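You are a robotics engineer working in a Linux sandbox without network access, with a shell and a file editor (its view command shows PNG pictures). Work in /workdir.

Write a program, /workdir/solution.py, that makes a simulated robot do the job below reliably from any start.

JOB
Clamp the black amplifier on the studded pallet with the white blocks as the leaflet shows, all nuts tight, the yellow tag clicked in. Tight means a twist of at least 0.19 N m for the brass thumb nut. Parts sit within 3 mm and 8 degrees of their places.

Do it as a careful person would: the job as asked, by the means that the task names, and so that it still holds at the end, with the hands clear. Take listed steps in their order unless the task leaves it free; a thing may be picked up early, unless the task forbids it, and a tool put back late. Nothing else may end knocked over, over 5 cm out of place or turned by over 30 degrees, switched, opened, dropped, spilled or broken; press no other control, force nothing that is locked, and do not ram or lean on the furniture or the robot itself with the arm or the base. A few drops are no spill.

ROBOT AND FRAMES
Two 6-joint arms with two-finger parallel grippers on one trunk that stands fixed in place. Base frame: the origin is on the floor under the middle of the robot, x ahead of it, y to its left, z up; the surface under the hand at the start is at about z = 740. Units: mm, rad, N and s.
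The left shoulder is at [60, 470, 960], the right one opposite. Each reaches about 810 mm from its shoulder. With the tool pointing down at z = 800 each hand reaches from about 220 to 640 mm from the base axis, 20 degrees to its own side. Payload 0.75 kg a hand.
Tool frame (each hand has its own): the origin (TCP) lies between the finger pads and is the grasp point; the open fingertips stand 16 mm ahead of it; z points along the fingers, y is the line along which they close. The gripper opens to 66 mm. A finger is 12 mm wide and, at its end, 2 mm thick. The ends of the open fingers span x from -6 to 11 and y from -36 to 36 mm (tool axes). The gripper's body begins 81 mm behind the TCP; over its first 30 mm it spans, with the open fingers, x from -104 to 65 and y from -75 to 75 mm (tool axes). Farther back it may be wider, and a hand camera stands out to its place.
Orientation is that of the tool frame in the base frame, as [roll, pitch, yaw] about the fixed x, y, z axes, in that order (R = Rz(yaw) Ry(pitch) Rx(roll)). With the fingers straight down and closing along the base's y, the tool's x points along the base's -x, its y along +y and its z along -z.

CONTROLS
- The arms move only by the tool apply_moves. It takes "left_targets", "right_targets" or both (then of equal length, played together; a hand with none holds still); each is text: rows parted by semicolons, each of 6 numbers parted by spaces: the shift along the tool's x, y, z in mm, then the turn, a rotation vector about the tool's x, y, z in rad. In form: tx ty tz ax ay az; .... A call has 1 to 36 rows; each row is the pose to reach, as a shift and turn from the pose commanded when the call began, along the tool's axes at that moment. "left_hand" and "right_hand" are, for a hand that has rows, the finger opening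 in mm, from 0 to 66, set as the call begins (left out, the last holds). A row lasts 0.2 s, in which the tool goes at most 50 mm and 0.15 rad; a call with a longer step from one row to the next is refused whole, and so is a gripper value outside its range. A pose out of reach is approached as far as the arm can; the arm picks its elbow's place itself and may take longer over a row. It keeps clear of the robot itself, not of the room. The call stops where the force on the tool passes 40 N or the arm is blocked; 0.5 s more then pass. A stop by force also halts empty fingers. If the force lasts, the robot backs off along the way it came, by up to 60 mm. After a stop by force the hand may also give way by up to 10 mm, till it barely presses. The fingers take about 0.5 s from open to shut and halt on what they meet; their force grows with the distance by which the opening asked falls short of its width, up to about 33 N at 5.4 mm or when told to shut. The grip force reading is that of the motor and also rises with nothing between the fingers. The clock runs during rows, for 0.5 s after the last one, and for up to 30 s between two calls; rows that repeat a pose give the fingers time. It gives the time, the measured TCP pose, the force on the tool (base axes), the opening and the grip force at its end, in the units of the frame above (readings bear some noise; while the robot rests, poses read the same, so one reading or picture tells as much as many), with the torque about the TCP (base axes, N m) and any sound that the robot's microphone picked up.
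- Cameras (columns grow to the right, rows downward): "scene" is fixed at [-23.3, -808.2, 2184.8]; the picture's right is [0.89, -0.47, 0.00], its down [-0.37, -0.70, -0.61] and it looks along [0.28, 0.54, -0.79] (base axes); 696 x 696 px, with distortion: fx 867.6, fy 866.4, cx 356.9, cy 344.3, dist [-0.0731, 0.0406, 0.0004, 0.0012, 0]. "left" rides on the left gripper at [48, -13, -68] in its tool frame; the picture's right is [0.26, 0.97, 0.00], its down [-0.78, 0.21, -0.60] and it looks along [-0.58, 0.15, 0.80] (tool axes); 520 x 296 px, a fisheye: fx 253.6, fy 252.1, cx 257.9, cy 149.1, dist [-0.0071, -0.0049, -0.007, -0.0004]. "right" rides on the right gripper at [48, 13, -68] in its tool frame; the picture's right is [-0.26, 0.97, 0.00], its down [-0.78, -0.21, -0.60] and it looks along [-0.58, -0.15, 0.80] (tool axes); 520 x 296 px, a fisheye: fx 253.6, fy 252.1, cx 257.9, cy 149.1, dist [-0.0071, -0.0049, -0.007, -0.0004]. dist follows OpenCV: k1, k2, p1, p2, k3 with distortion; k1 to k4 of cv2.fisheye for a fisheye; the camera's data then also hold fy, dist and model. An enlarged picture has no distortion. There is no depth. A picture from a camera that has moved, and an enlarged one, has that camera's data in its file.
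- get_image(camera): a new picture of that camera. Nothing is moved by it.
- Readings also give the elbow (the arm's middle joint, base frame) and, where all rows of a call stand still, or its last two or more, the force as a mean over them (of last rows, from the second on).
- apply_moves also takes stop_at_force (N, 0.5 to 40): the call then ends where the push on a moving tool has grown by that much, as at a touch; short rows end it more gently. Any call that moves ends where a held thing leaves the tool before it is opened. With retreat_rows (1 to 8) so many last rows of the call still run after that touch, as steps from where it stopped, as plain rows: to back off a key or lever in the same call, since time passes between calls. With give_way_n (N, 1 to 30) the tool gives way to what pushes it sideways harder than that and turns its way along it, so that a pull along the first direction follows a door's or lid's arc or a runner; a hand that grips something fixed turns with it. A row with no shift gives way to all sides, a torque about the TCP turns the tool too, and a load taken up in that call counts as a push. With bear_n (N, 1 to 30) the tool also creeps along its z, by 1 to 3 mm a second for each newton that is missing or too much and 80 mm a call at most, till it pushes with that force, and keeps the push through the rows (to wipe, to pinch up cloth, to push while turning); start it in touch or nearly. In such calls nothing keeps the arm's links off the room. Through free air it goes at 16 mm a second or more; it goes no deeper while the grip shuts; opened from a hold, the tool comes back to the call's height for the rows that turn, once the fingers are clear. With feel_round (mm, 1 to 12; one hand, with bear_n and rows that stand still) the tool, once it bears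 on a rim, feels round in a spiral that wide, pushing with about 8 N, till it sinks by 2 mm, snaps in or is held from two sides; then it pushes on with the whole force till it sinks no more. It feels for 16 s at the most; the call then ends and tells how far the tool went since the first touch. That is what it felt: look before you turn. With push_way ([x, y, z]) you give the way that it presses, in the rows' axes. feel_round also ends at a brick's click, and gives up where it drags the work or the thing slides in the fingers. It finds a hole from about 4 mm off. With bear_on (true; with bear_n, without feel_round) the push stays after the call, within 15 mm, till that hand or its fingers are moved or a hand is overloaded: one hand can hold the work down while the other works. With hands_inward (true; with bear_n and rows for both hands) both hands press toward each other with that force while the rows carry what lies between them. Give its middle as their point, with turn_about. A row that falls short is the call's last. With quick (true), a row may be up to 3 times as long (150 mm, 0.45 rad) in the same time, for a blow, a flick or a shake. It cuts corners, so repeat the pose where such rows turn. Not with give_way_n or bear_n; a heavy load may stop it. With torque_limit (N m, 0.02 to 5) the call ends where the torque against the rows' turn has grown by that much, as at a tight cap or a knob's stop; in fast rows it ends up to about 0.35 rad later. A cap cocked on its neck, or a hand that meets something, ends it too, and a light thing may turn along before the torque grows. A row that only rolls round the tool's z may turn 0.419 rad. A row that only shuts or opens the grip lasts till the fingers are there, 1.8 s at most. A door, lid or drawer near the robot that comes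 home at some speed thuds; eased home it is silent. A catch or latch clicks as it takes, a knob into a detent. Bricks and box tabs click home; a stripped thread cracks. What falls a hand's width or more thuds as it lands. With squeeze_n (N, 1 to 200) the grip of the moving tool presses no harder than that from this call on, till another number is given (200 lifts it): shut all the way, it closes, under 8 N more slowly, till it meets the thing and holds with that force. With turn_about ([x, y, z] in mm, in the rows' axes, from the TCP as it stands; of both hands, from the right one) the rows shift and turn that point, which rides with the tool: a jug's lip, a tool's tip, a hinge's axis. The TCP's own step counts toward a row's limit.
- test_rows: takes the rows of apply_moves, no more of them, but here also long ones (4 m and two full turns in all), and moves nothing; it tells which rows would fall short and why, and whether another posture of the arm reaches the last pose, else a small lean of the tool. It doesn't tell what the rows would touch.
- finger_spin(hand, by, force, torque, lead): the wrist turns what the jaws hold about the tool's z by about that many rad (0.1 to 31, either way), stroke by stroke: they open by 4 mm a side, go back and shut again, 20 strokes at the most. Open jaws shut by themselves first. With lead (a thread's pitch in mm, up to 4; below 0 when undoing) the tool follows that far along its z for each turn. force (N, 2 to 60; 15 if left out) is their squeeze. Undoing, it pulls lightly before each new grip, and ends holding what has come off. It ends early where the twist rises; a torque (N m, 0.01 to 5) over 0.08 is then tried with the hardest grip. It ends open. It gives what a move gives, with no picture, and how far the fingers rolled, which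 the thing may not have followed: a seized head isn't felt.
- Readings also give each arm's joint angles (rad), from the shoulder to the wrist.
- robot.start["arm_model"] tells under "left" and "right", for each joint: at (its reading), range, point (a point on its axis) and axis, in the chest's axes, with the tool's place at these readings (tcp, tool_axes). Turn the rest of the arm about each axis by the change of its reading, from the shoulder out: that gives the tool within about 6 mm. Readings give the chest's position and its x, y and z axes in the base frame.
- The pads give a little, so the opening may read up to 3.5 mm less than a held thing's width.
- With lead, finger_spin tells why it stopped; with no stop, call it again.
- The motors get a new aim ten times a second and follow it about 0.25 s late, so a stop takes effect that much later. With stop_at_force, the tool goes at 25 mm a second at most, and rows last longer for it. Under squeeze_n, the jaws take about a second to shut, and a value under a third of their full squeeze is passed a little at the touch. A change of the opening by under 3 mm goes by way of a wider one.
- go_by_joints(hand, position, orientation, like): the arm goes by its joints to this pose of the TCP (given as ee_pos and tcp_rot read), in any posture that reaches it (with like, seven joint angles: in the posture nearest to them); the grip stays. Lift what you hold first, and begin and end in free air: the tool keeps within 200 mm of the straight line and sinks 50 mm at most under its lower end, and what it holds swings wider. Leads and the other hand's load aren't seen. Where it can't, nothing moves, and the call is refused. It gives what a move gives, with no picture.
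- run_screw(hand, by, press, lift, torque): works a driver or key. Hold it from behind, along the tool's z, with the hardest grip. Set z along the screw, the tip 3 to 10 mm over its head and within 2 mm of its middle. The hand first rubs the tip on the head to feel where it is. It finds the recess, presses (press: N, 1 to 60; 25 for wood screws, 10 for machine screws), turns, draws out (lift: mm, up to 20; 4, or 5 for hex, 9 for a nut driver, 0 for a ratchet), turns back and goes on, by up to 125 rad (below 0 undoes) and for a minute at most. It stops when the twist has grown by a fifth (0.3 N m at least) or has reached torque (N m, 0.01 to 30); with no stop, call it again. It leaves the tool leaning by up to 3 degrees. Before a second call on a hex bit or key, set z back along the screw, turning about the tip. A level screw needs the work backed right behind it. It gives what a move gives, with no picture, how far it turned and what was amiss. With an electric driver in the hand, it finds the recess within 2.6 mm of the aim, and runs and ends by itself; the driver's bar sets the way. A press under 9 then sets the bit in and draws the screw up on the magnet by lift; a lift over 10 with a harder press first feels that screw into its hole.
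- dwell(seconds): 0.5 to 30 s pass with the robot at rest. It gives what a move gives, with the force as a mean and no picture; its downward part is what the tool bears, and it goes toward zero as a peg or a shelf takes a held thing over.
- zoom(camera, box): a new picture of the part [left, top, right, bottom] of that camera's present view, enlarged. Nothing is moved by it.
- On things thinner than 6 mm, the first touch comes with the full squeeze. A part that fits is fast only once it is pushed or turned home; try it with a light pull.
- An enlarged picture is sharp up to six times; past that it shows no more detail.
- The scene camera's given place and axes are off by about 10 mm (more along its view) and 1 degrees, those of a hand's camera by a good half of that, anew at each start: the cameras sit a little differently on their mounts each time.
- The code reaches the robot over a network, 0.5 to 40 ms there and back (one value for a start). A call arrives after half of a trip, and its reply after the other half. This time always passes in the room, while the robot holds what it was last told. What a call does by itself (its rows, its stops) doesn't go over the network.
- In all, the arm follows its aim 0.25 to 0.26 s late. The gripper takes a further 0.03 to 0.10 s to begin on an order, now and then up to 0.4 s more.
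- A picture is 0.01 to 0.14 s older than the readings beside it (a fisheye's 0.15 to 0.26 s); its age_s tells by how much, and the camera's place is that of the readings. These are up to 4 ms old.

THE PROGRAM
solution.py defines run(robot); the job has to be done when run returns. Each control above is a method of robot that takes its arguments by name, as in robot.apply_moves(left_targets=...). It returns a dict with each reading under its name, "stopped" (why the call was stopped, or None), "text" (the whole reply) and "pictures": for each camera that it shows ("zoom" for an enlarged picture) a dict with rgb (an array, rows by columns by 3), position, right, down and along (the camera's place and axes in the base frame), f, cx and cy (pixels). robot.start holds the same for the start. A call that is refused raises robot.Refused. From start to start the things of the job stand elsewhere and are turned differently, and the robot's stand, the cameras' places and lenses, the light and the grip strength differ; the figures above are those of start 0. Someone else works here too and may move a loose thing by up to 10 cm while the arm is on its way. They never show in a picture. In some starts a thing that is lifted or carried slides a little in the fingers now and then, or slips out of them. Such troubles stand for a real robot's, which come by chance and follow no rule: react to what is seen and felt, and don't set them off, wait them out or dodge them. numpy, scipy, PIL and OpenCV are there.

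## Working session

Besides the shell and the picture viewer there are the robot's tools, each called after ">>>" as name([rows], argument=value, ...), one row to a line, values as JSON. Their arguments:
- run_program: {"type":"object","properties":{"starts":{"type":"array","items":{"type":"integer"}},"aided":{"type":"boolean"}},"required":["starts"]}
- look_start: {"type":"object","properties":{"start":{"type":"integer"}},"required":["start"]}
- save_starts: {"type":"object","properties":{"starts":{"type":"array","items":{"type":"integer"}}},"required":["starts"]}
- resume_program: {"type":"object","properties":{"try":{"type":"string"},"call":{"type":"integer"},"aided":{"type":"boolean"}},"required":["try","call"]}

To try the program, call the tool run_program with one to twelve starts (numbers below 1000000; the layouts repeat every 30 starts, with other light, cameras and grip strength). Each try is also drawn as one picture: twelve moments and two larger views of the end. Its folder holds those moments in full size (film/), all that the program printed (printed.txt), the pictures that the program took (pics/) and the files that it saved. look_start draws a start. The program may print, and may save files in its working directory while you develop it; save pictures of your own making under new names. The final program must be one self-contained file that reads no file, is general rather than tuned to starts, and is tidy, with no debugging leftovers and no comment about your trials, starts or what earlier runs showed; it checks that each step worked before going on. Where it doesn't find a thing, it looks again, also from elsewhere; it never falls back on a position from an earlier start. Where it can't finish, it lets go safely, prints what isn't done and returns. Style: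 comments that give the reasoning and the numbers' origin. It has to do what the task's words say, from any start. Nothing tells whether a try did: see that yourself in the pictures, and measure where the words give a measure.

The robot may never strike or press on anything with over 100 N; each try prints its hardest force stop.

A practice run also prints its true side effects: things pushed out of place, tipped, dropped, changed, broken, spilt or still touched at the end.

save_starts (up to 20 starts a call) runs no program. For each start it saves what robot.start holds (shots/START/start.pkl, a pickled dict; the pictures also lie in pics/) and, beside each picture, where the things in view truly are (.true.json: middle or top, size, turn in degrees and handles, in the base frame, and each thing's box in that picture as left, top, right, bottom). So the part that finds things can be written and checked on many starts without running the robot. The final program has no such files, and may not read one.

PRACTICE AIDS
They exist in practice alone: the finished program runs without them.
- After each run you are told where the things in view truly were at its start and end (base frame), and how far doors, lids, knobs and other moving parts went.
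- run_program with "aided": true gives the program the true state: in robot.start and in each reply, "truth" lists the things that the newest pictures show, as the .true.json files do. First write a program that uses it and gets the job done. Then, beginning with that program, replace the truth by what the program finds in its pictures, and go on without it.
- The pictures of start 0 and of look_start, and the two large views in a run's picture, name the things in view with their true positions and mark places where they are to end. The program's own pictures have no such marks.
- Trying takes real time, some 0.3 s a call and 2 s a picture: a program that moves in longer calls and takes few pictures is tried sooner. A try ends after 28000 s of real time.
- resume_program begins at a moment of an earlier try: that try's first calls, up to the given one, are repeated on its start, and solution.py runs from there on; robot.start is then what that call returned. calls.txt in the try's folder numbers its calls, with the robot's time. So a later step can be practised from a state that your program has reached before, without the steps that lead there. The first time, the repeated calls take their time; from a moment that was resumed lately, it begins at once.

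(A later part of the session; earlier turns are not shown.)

>>> run_program(starts=[282,283,284,285,286,287,288,289,290,291,292,274])

```text
start 282: the program ran to its end; ended at 2128 s after 1050 calls; force stops 0; side effects: none; picture: runs/048_start282/film.png
truly, at the start (base frame, mm): studded pallet middle [364.0, 98.0, 762.0], turned 95.0 degrees; blue rest middle [321.0, 326.0, 749.0], turned 169.0 degrees; blue rest middle [594.0, 66.0, 749.0], turned -174.0 degrees; black amplifier middle [514.0, 331.0, 754.0], turned 173.0 degrees; white clamp block middle [533.0, -355.0, 749.0], turned -51.0 degrees; white clamp block middle [309.0, -325.0, 749.0], turned 73.0 degrees; white clamp block middle [571.0, -127.0, 749.0], turned -103.0 degrees; white clamp block middle [469.0, -164.0, 749.0], turned -110.0 degrees; brass thumb nut middle [484.0, -288.0, 754.0], turned 132.0 degrees; brass thumb nut middle [451.0, -235.0, 754.0], turned 147.0 degrees; brass thumb nut middle [315.0, -239.0, 754.0], turned -20.0 degrees; brass thumb nut middle [544.0, -247.0, 754.0], turned -142.0 degrees; yellow code tag middle [669.0, 255.0, 748.0], turned 43.0 degrees; leaflet middle [753.0, -3.0, 873.0], turned -92.0 degrees
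truly, at the end (base frame, mm): studded pallet middle [354.0, 108.0, 762.0], turned 94.0 degrees; blue rest middle [360.0, 34.0, 761.0], turned -86.0 degrees; blue rest middle [349.0, 170.0, 761.0], turned 94.0 degrees; black amplifier middle [355.0, 101.0, 775.0], turned 94.0 degrees; white clamp block middle [308.0, 140.0, 761.0], turned -84.0 degrees; white clamp block middle [395.0, 146.0, 761.0], turned 95.0 degrees; white clamp block middle [401.0, 63.0, 761.0], turned 93.0 degrees; white clamp block middle [314.0, 57.0, 761.0], turned -86.0 degrees; brass thumb nut middle [407.0, 64.0, 784.0], turned 176.0 degrees; brass thumb nut middle [400.0, 147.0, 784.0], turned 26.0 degrees; brass thumb nut middle [309.0, 56.0, 784.0], turned -29.0 degrees; brass thumb nut middle [302.0, 140.0, 784.0], turned -150.0 degrees; yellow code tag middle [424.0, 215.0, 760.0], turned -162.0 degrees; box of nitrile gloves middle [621.0, -570.0, 1064.0], turned -90.0 degrees
Trouble: a thumb nut isn't where it was
Trouble: a thumb nut doesn't sit right
Trouble: a thumb nut doesn't sit right
Trouble: a thumb nut isn't where it was
Trouble: a thumb nut isn't where it was
Done.

start 283: the program ran to its end; ended at 1587 s after 905 calls; force stops 0; side effects: none; picture: runs/048_start283/film.png
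truly, at the start (base frame, mm): studded pallet middle [511.0, -9.0, 762.0], turned 83.0 degrees; blue rest middle [310.0, 322.0, 749.0], turned -160.0 degrees; blue rest middle [317.0, 147.0, 749.0], turned -13.0 degrees; black amplifier middle [493.0, 275.0, 754.0], turned 154.0 degrees; white clamp block middle [304.0, -126.0, 749.0], turned -11.0 degrees; white clamp block middle [344.0, -334.0, 749.0], turned -17.0 degrees; white clamp block middle [553.0, -338.0, 749.0], turned -179.0 degrees; white clamp block middle [371.0, -265.0, 749.0], turned 46.0 degrees; brass thumb nut middle [471.0, -218.0, 754.0], turned -14.0 degrees; brass thumb nut middle [561.0, -290.0, 754.0], turned 62.0 degrees; brass thumb nut middle [503.0, -276.0, 754.0], turned -6.0 degrees; brass thumb nut middle [560.0, -224.0, 754.0], turned 46.0 degrees; yellow code tag middle [677.0, 252.0, 748.0], turned 31.0 degrees
truly, at the end (base frame, mm): studded pallet middle [502.0, -2.0, 762.0], turned 85.0 degrees; blue rest middle [496.0, -77.0, 761.0], turned -95.0 degrees; blue rest middle [507.0, 60.0, 761.0], turned 85.0 degrees; black amplifier middle [502.0, -9.0, 775.0], turned 85.0 degrees; white clamp block middle [454.0, -46.0, 761.0], turned -95.0 degrees; white clamp block middle [462.0, 37.0, 761.0], turned -95.0 degrees; white clamp block middle [549.0, 30.0, 761.0], turned 86.0 degrees; white clamp block middle [542.0, -54.0, 761.0], turned 85.0 degrees; brass thumb nut middle [449.0, -46.0, 784.0], turned -7.0 degrees; brass thumb nut middle [456.0, 38.0, 784.0], turned 131.0 degrees; brass thumb nut middle [554.0, 29.0, 784.0], turned 16.0 degrees; brass thumb nut middle [547.0, -55.0, 784.0], turned 24.0 degrees; yellow code tag middle [589.0, 92.0, 760.0], turned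 11.0 degrees
Done.

start 284: the program ran to its end; ended at 1509 s after 852 calls; force stops 0; side effects: none; picture: runs/048_start284/film.png
truly, at the start (base frame, mm): studded pallet middle [414.0, -64.0, 762.0], turned -88.0 degrees; blue rest middle [491.0, 128.0, 749.0], turned -92.0 degrees; blue rest middle [353.0, 208.0, 749.0], turned -21.0 degrees; black amplifier middle [674.0, 179.0, 754.0], turned -173.0 degrees; white clamp block middle [574.0, -429.0, 749.0], turned -158.0 degrees; white clamp block middle [401.0, -426.0, 749.0], turned -99.0 degrees; white clamp block middle [656.0, -163.0, 749.0], turned 109.0 degrees; white clamp block middle [378.0, -337.0, 749.0], turned 101.0 degrees; brass thumb nut middle [486.0, -364.0, 754.0], turned 108.0 degrees; brass thumb nut middle [391.0, -260.0, 754.0], turned -113.0 degrees; brass thumb nut middle [544.0, -338.0, 754.0], turned -154.0 degrees; brass thumb nut middle [630.0, -17.0, 754.0], turned 3.0 degrees; yellow code tag middle [387.0, 126.0, 748.0], turned 19.0 degrees
truly, at the end (base frame, mm): studded pallet middle [396.0, -81.0, 762.0], turned -88.0 degrees; blue rest middle [398.0, -142.0, 761.0], turned -88.0 degrees; blue rest middle [393.0, -6.0, 761.0], turned 92.0 degrees; black amplifier middle [396.0, -73.0, 775.0], turned -88.0 degrees; white clamp block middle [438.0, -30.0, 761.0], turned 92.0 degrees; white clamp block middle [354.0, -117.0, 761.0], turned -88.0 degrees; white clamp block middle [350.0, -34.0, 761.0], turned -87.0 degrees; white clamp block middle [441.0, -114.0, 761.0], turned 92.0 degrees; brass thumb nut middle [446.0, -114.0, 784.0], turned 123.0 degrees; brass thumb nut middle [348.0, -118.0, 784.0], turned -99.0 degrees; brass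 thumb nut middle [345.0, -34.0, 784.0], turned -124.0 degrees; brass thumb nut middle [443.0, -30.0, 784.0], turned 5.0 degrees; yellow code tag middle [321.0, -185.0, 760.0], turned -23.0 degrees
Trouble: the left arm was stopped: stopped in row 7 (left hand): the held thing left the tool; the commanded pose is now the measured one
Done.

start 285: the program ran to its end; ended at 1434 s after 818 calls; force stops 0; side effects: none; picture: runs/048_start285/film.png
truly, at the start (base frame, mm): studded pallet middle [430.0, -57.0, 762.0], turned -90.0 degrees; blue rest middle [331.0, 151.0, 749.0], turned -15.0 degrees; blue rest middle [543.0, 223.0, 749.0], turned 150.0 degrees; black amplifier middle [434.0, 215.0, 754.0], turned -106.0 degrees; white clamp block middle [368.0, -364.0, 749.0], turned 176.0 degrees; white clamp block middle [525.0, -250.0, 749.0], turned -42.0 degrees; white clamp block middle [415.0, -294.0, 749.0], turned -110.0 degrees; white clamp block middle [523.0, -353.0, 749.0], turned 133.0 degrees; brass thumb nut middle [608.0, -22.0, 754.0], turned 176.0 degrees; brass thumb nut middle [692.0, -344.0, 754.0], turned -29.0 degrees; brass thumb nut middle [305.0, -308.0, 754.0], turned 1.0 degrees; brass thumb nut middle [357.0, -245.0, 754.0], turned 63.0 degrees; yellow code tag middle [613.0, -94.0, 748.0], turned 68.0 degrees
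truly, at the end (base frame, mm): studded pallet middle [425.0, -47.0, 762.0], turned -88.0 degrees; blue rest middle [422.0, 28.0, 761.0], turned 92.0 degrees; blue rest middle [426.0, -108.0, 761.0], turned -88.0 degrees; black amplifier middle [424.0, -39.0, 775.0], turned -88.0 degrees; white clamp block middle [467.0, 4.0, 761.0], turned 91.0 degrees; white clamp block middle [382.0, -83.0, 761.0], turned -89.0 degrees; white clamp block middle [380.0, 1.0, 761.0], turned -88.0 degrees; white clamp block middle [469.0, -81.0, 761.0], turned 92.0 degrees; brass thumb nut middle [376.0, -83.0, 784.0], turned 133.0 degrees; brass thumb nut middle [374.0, 1.0, 784.0], turned -4.0 degrees; brass thumb nut middle [472.0, 3.0, 784.0], turned 1.0 degrees; brass thumb nut middle [475.0, -81.0, 784.0], turned 62.0 degrees; yellow code tag middle [350.0, -150.0, 760.0], turned -95.0 degrees
Done.

start 286: the program ran to its end; ended at 1716 s after 966 calls; force stops 0; side effects: none; picture: runs/048_start286/film.png
truly, at the start (base frame, mm): studded pallet middle [523.0, 12.0, 762.0], turned -89.0 degrees; blue rest middle [350.0, 220.0, 749.0], turned 178.0 degrees; blue rest middle [331.0, 58.0, 749.0], turned 132.0 degrees; black amplifier middle [459.0, 310.0, 754.0], turned 78.0 degrees; white clamp block middle [320.0, -123.0, 749.0], turned 116.0 degrees; white clamp block middle [567.0, -275.0, 749.0], turned -65.0 degrees; white clamp block middle [578.0, -197.0, 749.0], turned -13.0 degrees; white clamp block middle [642.0, -233.0, 749.0], turned 35.0 degrees; brass thumb nut middle [514.0, -251.0, 754.0], turned -130.0 degrees; brass thumb nut middle [480.0, -193.0, 754.0], turned -178.0 degrees; brass thumb nut middle [292.0, -65.0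, 754.0], turned -84.0 degrees; brass thumb nut middle [352.0, -254.0, 754.0], turned 26.0 degrees; yellow code tag middle [638.0, 330.0, 748.0], turned 119.0 degrees
truly, at the end (base frame, mm): studded pallet middle [513.0, 0.0, 762.0], turned -92.0 degrees; blue rest middle [516.0, 75.0, 761.0], turned 88.0 degrees; blue rest middle [512.0, -61.0, 761.0], turned -91.0 degrees; black amplifier middle [514.0, 8.0, 775.0], turned -92.0 degrees; white clamp block middle [556.0, -36.0, 761.0], turned 88.0 degrees; white clamp block middle [471.0, 50.0, 761.0], turned -92.0 degrees; white clamp block middle [469.0, -34.0, 761.0], turned -92.0 degrees; white clamp block middle [559.0, 47.0, 761.0], turned 89.0 degrees; brass thumb nut middle [564.0, 47.0, 784.0], turned -64.0 degrees; brass thumb nut middle [466.0, 50.0, 784.0], turned -169.0 degrees; brass thumb nut middle [463.0, -34.0, 784.0], turned -91.0 degrees; brass thumb nut middle [561.0, -37.0, 784.0], turned 7.0 degrees; yellow code tag middle [432.0, -99.0, 760.0], turned 43.0 degrees
Done.

start 287: the program ran to its end; ended at 1403 s after 801 calls; force stops 0; side effects: none; picture: runs/048_start287/film.png
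truly, at the start (base frame, mm): studded pallet middle [429.0, -59.0, 762.0], turned -87.0 degrees; blue rest middle [439.0, 152.0, 749.0], turned 4.0 degrees; blue rest middle [343.0, 161.0, 749.0], turned -3.0 degrees; black amplifier middle [538.0, 269.0, 754.0], turned -9.0 degrees; white clamp block middle [349.0, -271.0, 749.0], turned -89.0 degrees; white clamp block middle [410.0, -323.0, 749.0], turned 108.0 degrees; white clamp block middle [542.0, -306.0, 749.0], turned -135.0 degrees; white clamp block middle [475.0, -269.0, 749.0], turned -98.0 degrees; brass thumb nut middle [618.0, -294.0, 754.0], turned 142.0 degrees; brass thumb nut middle [630.0, -244.0, 754.0], turned 15.0 degrees; brass thumb nut middle [287.0, -357.0, 754.0], turned 172.0 degrees; brass thumb nut middle [482.0, -332.0, 754.0], turned -150.0 degrees; yellow code tag middle [509.0, 127.0, 748.0], turned -21.0 degrees
truly, at the end (base frame, mm): studded pallet middle [431.0, -54.0, 762.0], turned -87.0 degrees; blue rest middle [434.0, -116.0, 761.0], turned -87.0 degrees; blue rest middle [427.0, 21.0, 761.0], turned 93.0 degrees; black amplifier middle [431.0, -46.0, 775.0], turned -87.0 degrees; white clamp block middle [385.0, -7.0, 761.0], turned -87.0 degrees; white clamp block middle [476.0, -87.0, 761.0], turned 93.0 degrees; white clamp block middle [472.0, -3.0, 761.0], turned 93.0 degrees; white clamp block middle [389.0, -92.0, 761.0], turned -87.0 degrees; brass thumb nut middle [384.0, -92.0, 784.0], turned 152.0 degrees; brass thumb nut middle [477.0, -3.0, 784.0], turned 43.0 degrees; brass thumb nut middle [482.0, -87.0, 784.0], turned 171.0 degrees; brass thumb nut middle [379.0, -8.0, 784.0], turned -122.0 degrees; yellow code tag middle [358.0, -159.0, 760.0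], turned -123.0 degrees
Done.

start 288: the program ran to its end; ended at 1566 s after 835 calls; force stops 0; side effects: none; picture: runs/048_start288/film.png
truly, at the start (base frame, mm): studded pallet middle [368.0, 83.0, 762.0], turned -89.0 degrees; blue rest middle [397.0, 336.0, 749.0], turned 164.0 degrees; blue rest middle [287.0, 362.0, 749.0], turned 7.0 degrees; black amplifier middle [529.0, 382.0, 754.0], turned 156.0 degrees; white clamp block middle [600.0, -108.0, 749.0], turned -5.0 degrees; white clamp block middle [547.0, -248.0, 749.0], turned -143.0 degrees; white clamp block middle [389.0, -108.0, 749.0], turned -95.0 degrees; white clamp block middle [313.0, -170.0, 749.0], turned 124.0 degrees; brass thumb nut middle [480.0, -146.0, 754.0], turned -54.0 degrees; brass thumb nut middle [365.0, -231.0, 754.0], turned -94.0 degrees; brass thumb nut middle [537.0, -171.0, 754.0], turned 146.0 degrees; brass thumb nut middle [621.0, -185.0, 754.0], turned -40.0 degrees; yellow code tag middle [549.0, 203.0, 748.0], turned 88.0 degrees; fuse tray middle [581.0, -690.0, 1058.0], turned -90.0 degrees; box of nitrile gloves middle [621.0, -470.0, 1064.0], turned -90.0 degrees; green circuit board middle [601.0, -929.0, 1078.0], turned 90.0 degrees
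truly, at the end (base frame, mm): studded pallet middle [360.0, 92.0, 762.0], turned -89.0 degrees; blue rest middle [361.0, 30.0, 761.0], turned -89.0 degrees; blue rest middle [360.0, 167.0, 761.0], turned 91.0 degrees; black amplifier middle [361.0, 99.0, 775.0], turned -89.0 degrees; white clamp block middle [404.0, 141.0, 761.0], turned 91.0 degrees; white clamp block middle [404.0, 58.0, 761.0], turned 91.0 degrees; white clamp block middle [318.0, 56.0, 761.0], turned -89.0 degrees; white clamp block middle [316.0, 140.0, 761.0], turned -89.0 degrees; brass thumb nut middle [312.0, 56.0, 784.0], turned -36.0 degrees; brass thumb nut middle [409.0, 141.0, 784.0], turned -71.0 degrees; brass thumb nut middle [410.0, 57.0, 784.0], turned 160.0 degrees; brass thumb nut middle [311.0, 140.0, 784.0], turned 15.0 degrees; yellow code tag middle [284.0, -11.0, 760.0], turned 72.0 degrees; box of nitrile gloves middle [621.0, -470.0, 1064.0], turned -90.0 degrees
Done.

start 289: the program ran to its end; ended at 1545 s after 831 calls; force stops 0; side effects: none; picture: runs/048_start289/film.png
truly, at the start (base frame, mm): studded pallet middle [386.0, -52.0, 762.0], turned -93.0 degrees; blue rest middle [294.0, 177.0, 749.0], turned 101.0 degrees; blue rest middle [585.0, 12.0, 749.0], turned 49.0 degrees; black amplifier middle [478.0, 226.0, 754.0], turned 74.0 degrees; white clamp block middle [568.0, -290.0, 749.0], turned 126.0 degrees; white clamp block middle [381.0, -251.0, 749.0], turned -166.0 degrees; white clamp block middle [404.0, -364.0, 749.0], turned 97.0 degrees; white clamp block middle [511.0, -383.0, 749.0], turned 39.0 degrees; brass thumb nut middle [652.0, -309.0, 754.0], turned -64.0 degrees; brass thumb nut middle [477.0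, -325.0, 754.0], turned -166.0 degrees; brass thumb nut middle [385.0, -306.0, 754.0], turned 55.0 degrees; brass thumb nut middle [578.0, -160.0, 754.0], turned -111.0 degrees; yellow code tag middle [598.0, -87.0, 748.0], turned 161.0 degrees; box of nitrile gloves middle [621.0, -620.0, 1064.0], turned -90.0 degrees
truly, at the end (base frame, mm): studded pallet middle [390.0, -46.0, 762.0], turned -93.0 degrees; blue rest middle [394.0, 29.0, 761.0], turned 88.0 degrees; blue rest middle [388.0, -108.0, 761.0], turned -93.0 degrees; black amplifier middle [391.0, -38.0, 775.0], turned -92.0 degrees; white clamp block middle [433.0, -83.0, 761.0], turned 86.0 degrees; white clamp block middle [349.0, 5.0, 761.0], turned -93.0 degrees; white clamp block middle [345.0, -79.0, 761.0], turned -93.0 degrees; white clamp block middle [436.0, 1.0, 761.0], turned 88.0 degrees; brass thumb nut middle [340.0, -79.0, 784.0], turned -58.0 degrees; brass thumb nut middle [438.0, -83.0, 784.0], turned -158.0 degrees; brass thumb nut middle [343.0, 5.0, 784.0], turned 44.0 degrees; brass thumb nut middle [442.0, 1.0, 784.0], turned -103.0 degrees; yellow code tag middle [308.0, -144.0, 760.0], turned -23.0 degrees; box of nitrile gloves middle [621.0, -620.0, 1064.0], turned -90.0 degrees
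Trouble: the white block doesn't go into its place
Done.

start 290: the program ran to its end; ended at 1542 s after 896 calls; force stops 0; side effects: none; picture: runs/048_start290/film.png
truly, at the start (base frame, mm): studded pallet middle [414.0, -3.0, 762.0], turned -86.0 degrees; blue rest middle [405.0, 239.0, 749.0], turned -112.0 degrees; blue rest middle [307.0, 249.0, 749.0], turned 27.0 degrees; black amplifier middle [572.0, 313.0, 754.0], turned -61.0 degrees; white clamp block middle [416.0, -209.0, 749.0], turned 153.0 degrees; white clamp block middle [484.0, -308.0, 749.0], turned 32.0 degrees; white clamp block middle [594.0, -205.0, 749.0], turned 23.0 degrees; white clamp block middle [363.0, -288.0, 749.0], turned 35.0 degrees; brass thumb nut middle [479.0, -238.0, 754.0], turned -36.0 degrees; brass thumb nut middle [307.0, -271.0, 754.0], turned -156.0 degrees; brass thumb nut middle [614.0, -131.0, 754.0], turned -42.0 degrees; brass thumb nut middle [621.0, -333.0, 754.0], turned 17.0 degrees; yellow code tag middle [357.0, 342.0, 748.0], turned -56.0 degrees
truly, at the end (base frame, mm): studded pallet middle [399.0, 11.0, 762.0], turned -84.0 degrees; blue rest middle [405.0, -50.0, 761.0], turned -84.0 degrees; blue rest middle [392.0, 86.0, 761.0], turned 95.0 degrees; black amplifier middle [399.0, 18.0, 775.0], turned -84.0 degrees; white clamp block middle [447.0, -19.0, 761.0], turned 95.0 degrees; white clamp block middle [438.0, 64.0, 761.0], turned 96.0 degrees; white clamp block middle [359.0, -28.0, 761.0], turned -85.0 degrees; brass thumb nut middle [354.0, -29.0, 784.0], turned -63.0 degrees; brass thumb nut middle [451.0, -19.0, 784.0], turned -155.0 degrees; brass thumb nut middle [443.0, 64.0, 784.0],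 turned -29.0 degrees; brass thumb nut middle [345.0, 55.0, 784.0], turned -131.0 degrees; yellow code tag middle [331.0, -97.0, 760.0], turned -98.0 degrees
Trouble: the right arm was stopped: stopped in row 5 (right hand): the held thing left the tool; the commanded pose is now the measured one
Done.

start 291: the program ran to its end; ended at 1602 s after 869 calls; force stops 0; side effects: none; picture: runs/048_start291/film.png
truly, at the start (base frame, mm): studded pallet middle [397.0, 93.0, 762.0], turned -90.0 degrees; blue rest middle [376.0, 419.0, 749.0], turned -157.0 degrees; blue rest middle [318.0, 306.0, 749.0], turned -160.0 degrees; black amplifier middle [516.0, 337.0, 754.0], turned 171.0 degrees; white clamp block middle [341.0, -140.0, 749.0], turned -35.0 degrees; white clamp block middle [575.0, -193.0, 749.0], turned -47.0 degrees; white clamp block middle [440.0, -237.0, 749.0], turned 82.0 degrees; white clamp block middle [497.0, -139.0, 749.0], turned 116.0 degrees; brass thumb nut middle [495.0, -223.0, 754.0], turned -101.0 degrees; brass thumb nut middle [595.0, 51.0, 754.0], turned 29.0 degrees; brass thumb nut middle [603.0, -91.0, 754.0], turned -179.0 degrees; brass thumb nut middle [267.0, -200.0, 754.0], turned 158.0 degrees; yellow code tag middle [405.0, 274.0, 748.0], turned 75.0 degrees
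truly, at the end (base frame, mm): studded pallet middle [381.0, 110.0, 762.0], turned -92.0 degrees; blue rest middle [384.0, 185.0, 761.0], turned 88.0 degrees; blue rest middle [380.0, 48.0, 761.0], turned -92.0 degrees; black amplifier middle [382.0, 117.0, 775.0], turned -92.0 degrees; white clamp block middle [427.0, 157.0, 761.0], turned 88.0 degrees; white clamp block middle [425.0, 73.0, 761.0], turned 89.0 degrees; white clamp block middle [339.0, 159.0, 761.0], turned -93.0 degrees; white clamp block middle [336.0, 76.0, 761.0], turned -90.0 degrees; brass thumb nut middle [334.0, 160.0, 784.0], turned -64.0 degrees; brass thumb nut middle [432.0, 157.0, 784.0], turned 7.0 degrees; brass thumb nut middle [430.0, 73.0, 784.0], turned -177.0 degrees; brass thumb nut middle [331.0, 76.0, 784.0], turned 65.0 degrees; yellow code tag middle [301.0, 11.0, 760.0], turned 87.0 degrees; box of nitrile gloves middle [621.0, -470.0, 1064.0], turned -90.0 degrees
Done.

start 292: the program ran to its end; ended at 1647 s after 919 calls; force stops 0; side effects: none; picture: runs/048_start292/film.png
truly, at the start (base frame, mm): studded pallet middle [488.0, 32.0, 762.0], turned -178.0 degrees; blue rest middle [324.0, 368.0, 749.0], turned 127.0 degrees; blue rest middle [370.0, 279.0, 749.0], turned -38.0 degrees; black amplifier middle [533.0, 270.0, 754.0], turned -152.0 degrees; white clamp block middle [297.0, -150.0, 749.0], turned -76.0 degrees; white clamp block middle [332.0, -213.0, 749.0], turned -42.0 degrees; white clamp block middle [431.0, -184.0, 749.0], turned -90.0 degrees; white clamp block middle [304.0, -44.0, 749.0], turned -86.0 degrees; brass thumb nut middle [439.0, -243.0, 754.0], turned -98.0 degrees; brass thumb nut middle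 [572.0, -148.0, 754.0], turned -107.0 degrees; brass thumb nut middle [365.0, -270.0, 754.0], turned -2.0 degrees; brass thumb nut middle [489.0, -210.0, 754.0], turned -21.0 degrees; yellow code tag middle [679.0, 272.0, 748.0], turned 136.0 degrees
truly, at the end (base frame, mm): studded pallet middle [476.0, 23.0, 762.0], turned 179.0 degrees; blue rest middle [551.0, 23.0, 761.0], turned -1.0 degrees; blue rest middle [415.0, 24.0, 761.0], turned 179.0 degrees; black amplifier middle [484.0, 24.0, 775.0], turned 179.0 degrees; white clamp block middle [526.0, 66.0, 761.0], turned 179.0 degrees; white clamp block middle [525.0, -21.0, 761.0], turned -1.0 degrees; white clamp block middle [442.0, 67.0, 761.0], turned 179.0 degrees; white clamp block middle [441.0, -20.0, 761.0], turned 0.0 degrees; brass thumb nut middle [440.0, -25.0, 784.0], turned -90.0 degrees; brass thumb nut middle [442.0, 73.0, 784.0], turned -99.0 degrees; brass thumb nut middle [526.0, 72.0, 784.0], turned 7.0 degrees; brass thumb nut middle [524.0, -26.0, 784.0], turned -55.0 degrees; yellow code tag middle [376.0, 103.0, 760.0], turned -132.0 degrees
Trouble: the pallet isn't where it was
Done.

start 274: the program ran to its end; ended at 1439 s after 794 calls; force stops 0; side effects: none; picture: runs/048_start274/film.png
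truly, at the start (base frame, mm): studded pallet middle [431.0, -106.0, 762.0], turned -1.0 degrees; blue rest middle [482.0, 231.0, 749.0], turned -20.0 degrees; blue rest middle [371.0, 117.0, 749.0], turned 89.0 degrees; black amplifier middle [519.0, 112.0, 754.0], turned -167.0 degrees; white clamp block middle [620.0, -335.0, 749.0], turned -179.0 degrees; white clamp block middle [360.0, -395.0, 749.0], turned -73.0 degrees; white clamp block middle [422.0, -289.0, 749.0], turned 2.0 degrees; white clamp block middle [352.0, -311.0, 749.0], turned -76.0 degrees; brass thumb nut middle [545.0, -363.0, 754.0], turned 15.0 degrees; brass thumb nut middle [419.0, -369.0, 754.0], turned -138.0 degrees; brass thumb nut middle [618.0, -238.0, 754.0], turned 129.0 degrees; brass thumb nut middle [427.0, -424.0, 754.0], turned 24.0 degrees; yellow code tag middle [572.0, 208.0, 748.0], turned -130.0 degrees
truly, at the end (base frame, mm): studded pallet middle [419.0, -121.0, 762.0], turned -1.0 degrees; blue rest middle [344.0, -119.0, 761.0], turned 179.0 degrees; blue rest middle [481.0, -122.0, 761.0], turned -1.0 degrees; black amplifier middle [413.0, -120.0, 775.0], turned -1.0 degrees; white clamp block middle [371.0, -76.0, 761.0], turned 179.0 degrees; white clamp block middle [369.0, -163.0, 761.0], turned 0.0 degrees; white clamp block middle [456.0, -77.0, 761.0], turned 179.0 degrees; white clamp block middle [454.0, -165.0, 761.0], turned -1.0 degrees; brass thumb nut middle [455.0, -72.0, 784.0], turned 23.0 degrees; brass thumb nut middle [369.0, -169.0, 784.0], turned -129.0 degrees; brass thumb nut middle [453.0, -171.0, 784.0], turned 117.0 degrees; brass thumb nut middle [371.0, -71.0, 784.0], turned -24.0 degrees; yellow code tag middle [519.0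, -201.0, 760.0], turned 168.0 degrees
Done.
```

```bash
cd /workdir; cmp solution.py dev/final_048.py && echo same; wc solution.py; ls runs | tail -20; ls runs/048_start290 runs/048_start290/film | head -40; ls runs/048_start290/pics | tail -8
```

```text
same
  2374  15916 124214 solution.py
046_start16
046_start22
047_start11
047_start13
047_start16
047_start22
047_start6
047_start7
048_start274
048_start282
048_start283
048_start284
048_start285
048_start286
048_start287
048_start288
048_start289
048_start290
048_start291
048_start292
runs/048_start290:
calls.txt
film
film.png
pics
printed.txt
solution.py

runs/048_start290/film:
00_0s.png
01_48s.png
02_91s.png
03_165s.png
04_235s.png
05_375s.png
06_522s.png
07_758s.png
08_890s.png
09_1106s.png
10_1293s.png
11_1542s.png
920_left.json
920_left.png
942_left.json
942_left.png
946_right.json
946_right.png
957_right.json
957_right.png
```

View /workdir/runs/048_start290/film.png

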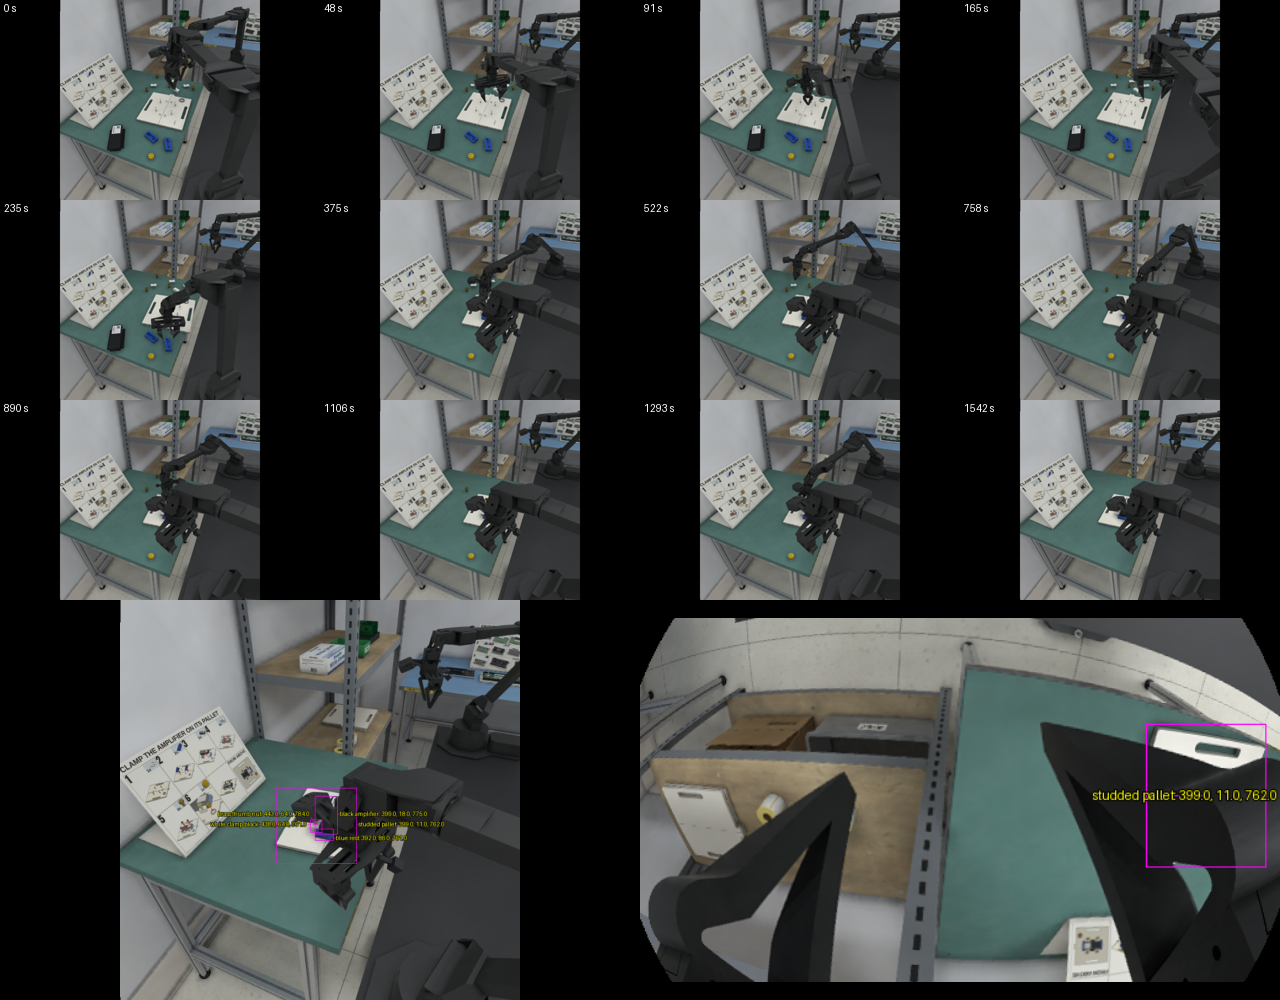

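```bash
cd /workdir; cat runs/048_start290/printed.txt; echo ----; cat runs/048_start282/printed.txt; echo ---; wc -l runs/048_start282/calls.txt; ls runs/048_start290/pics | sort -n | tail -12
```

```text
Trouble: the right arm was stopped: stopped in row 5 (right hand): the held thing left the tool; the commanded pose is now the measured one
Done.
----
Trouble: a thumb nut isn't where it was
Trouble: a thumb nut doesn't sit right
Trouble: a thumb nut doesn't sit right
Trouble: a thumb nut isn't where it was
Trouble: a thumb nut isn't where it was
Done.
---
1050 runs/048_start282/calls.txt
908_left.json
908_left.png
911_left.json
911_left.png
920_left.json
920_left.png
942_left.json
942_left.png
946_right.json
946_right.png
957_right.json
957_right.png
```

```bash
cd /workdir; python3 -c "
from PIL import Image
import glob,os,re
fs=sorted(glob.glob('runs/048_start290/pics/*.png'),key=lambda f:int(os.path.basename(f).split('_')[0]))
print([os.path.basename(f) for f in fs[-12:]])
fs=fs[-6:]
W=Image.new('RGB',(1560,3*444))
for i,f in enumerate(fs):
    im=Image.open(f).convert('RGB').resize((780,444),Image.LANCZOS)
    W.paste(im,((i%2)*780,(i//2)*444))
W.save('/tmp/v290.png')
"
```

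```text
['847_left.png', '854_left.png', '864_left.png', '874_left.png', '883_left.png', '894_left.png', '908_left.png', '911_left.png', '920_left.png', '942_left.png', '946_right.png', '957_right.png']
```

View /tmp/v290.png

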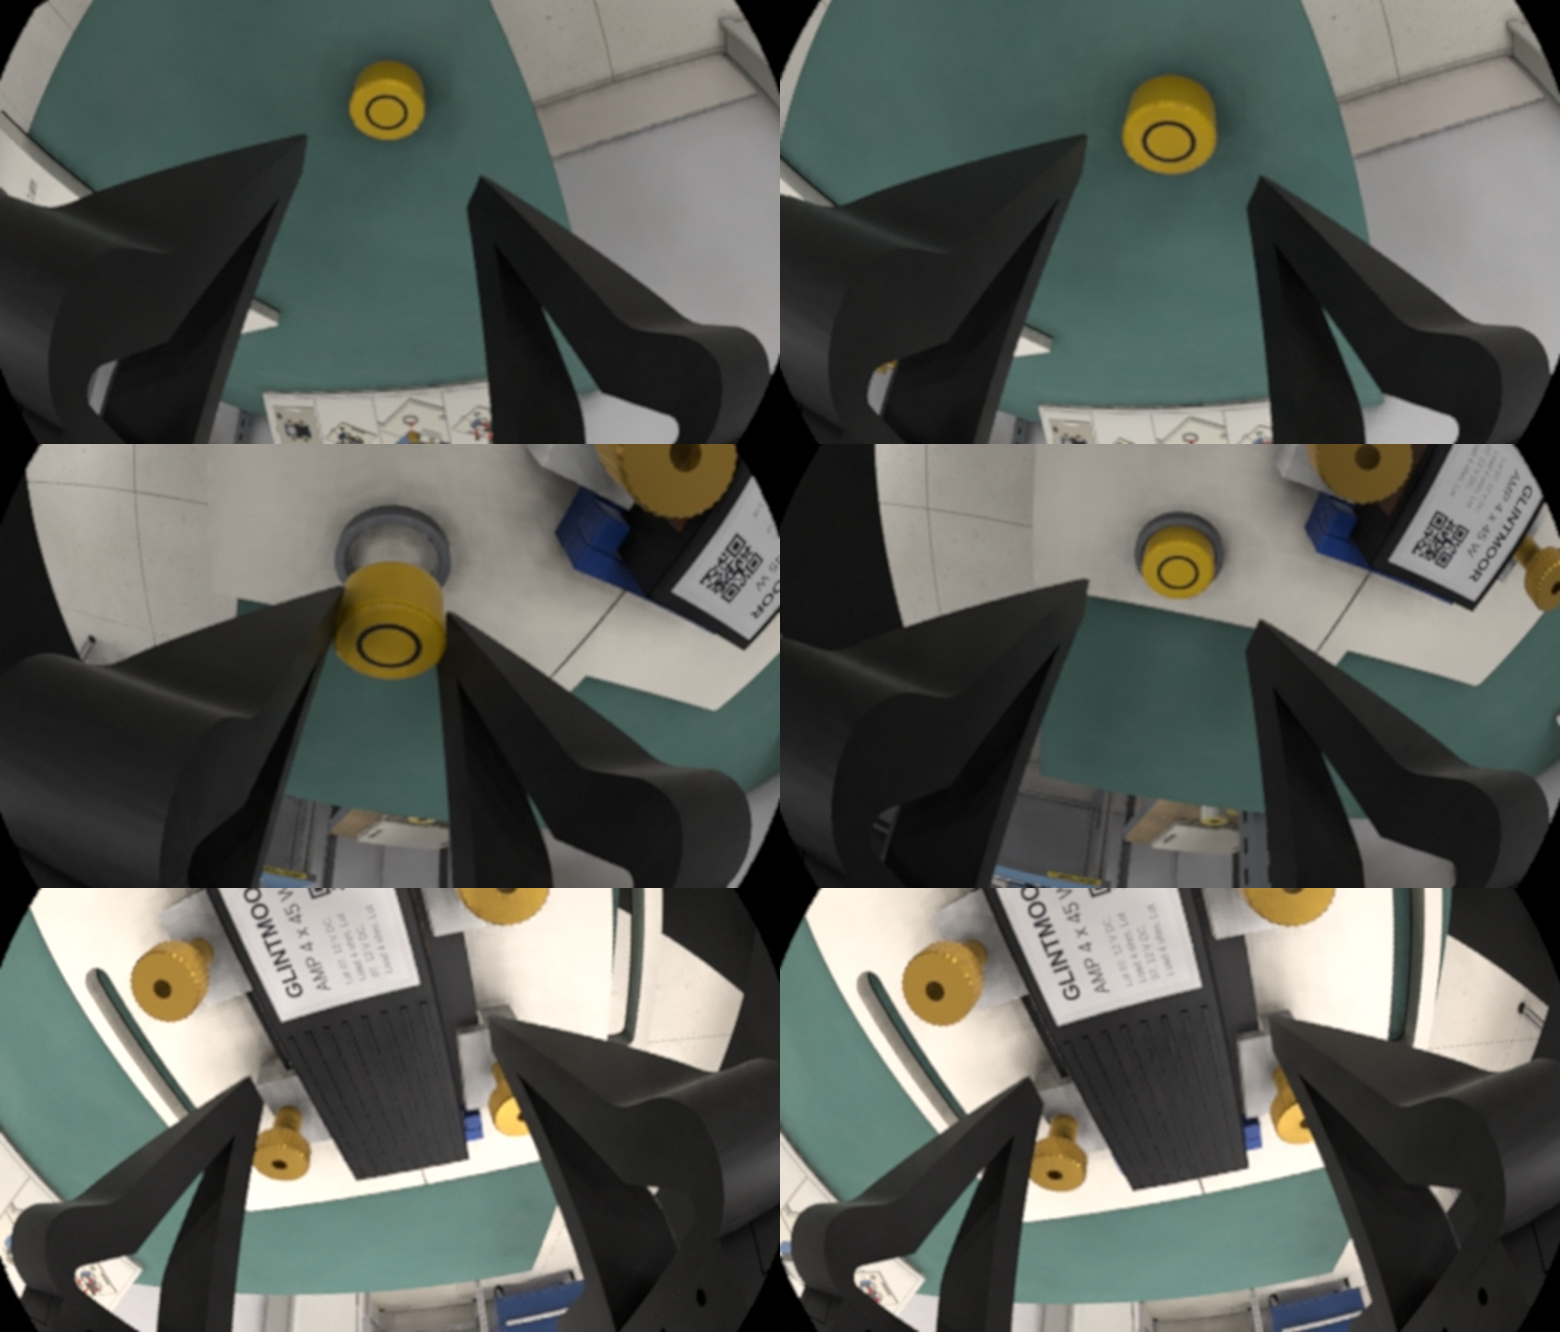

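```bash
cd /workdir; grep -n "isn't where it was\|doesn't sit right" solution.py; sed -n 1,6p runs/048_start282/calls.txt | cut -c1-250; grep -n "def fit_nut\|def put_nut\|def take\|def pick\|def .*nut" solution.py
```

```text
1749:        raise Trouble("the pallet isn't where it was")
1845:                raise Trouble(f"a {part.kind.name} isn't where it was")
2019:        raise Trouble(f"a {part.kind.name} doesn't sit right")
1 0.8 s go_by_joints
2 5.7 s apply_moves
3 6.5 s go_by_joints
4 12.2 s apply_moves
5 15.5 s apply_moves
6 15.6 s get_image
302:def nut_shape():
1688:def over_nut(arm, T, roll, height):
1837:    def pick(self, move):
2049:    def grip_nut(self, arm, nut, roll, height, ahead=0):
2066:    def run_down(self, arm, nut):
2080:    def wrench(self, arm, nut):
2099:    def tighten(self, nut):
```

```bash
cd /workdir; ls dev | head -80; ls runs/048_start282/pics/*.png | wc -l
```

```text
a.png
an.py
an2.py
b.png
basic.py
build.sh
cad.py
cad_amplifier.png
cad_block.png
cad_nut.png
cad_pallet.py
cad_parts.py
cad_rest.png
cad_tag.png
cases.pkl
cases2.pkl
debug.py
e1.py
e2.py
e3.py
e4.py
e40.py
e41.py
e5.py
e6.py
e_common.py
ed.py
exp_audit.py
exp_drag.py
exp_drop.py
exp_nut.py
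exp_nut2.py
exp_push.py
exp_shove.py
exp_slide.py
exp_stance.py
exp_torque.py
far.pkl
far.py
far2.py
far3.py
final.py
final_031.py
final_038.py
final_041.py
final_042.py
final_048.py
fuzz.py
fuzz2.py
idset.py
jobfuzz.py
kin.py
lay.py
leaf.png
lib.py
m0.png
m12.png
m24.png
main.py
mk.py
mksn.py
mock.py
mont.py
names.py
pal.pkl
pl.py
r30.npy
rect.py
resume.py
room_of.py
scn.py
show.py
showlog.py
sim.py
sn.py
src_021
src_030
src_031
src_041
src_042
245
```

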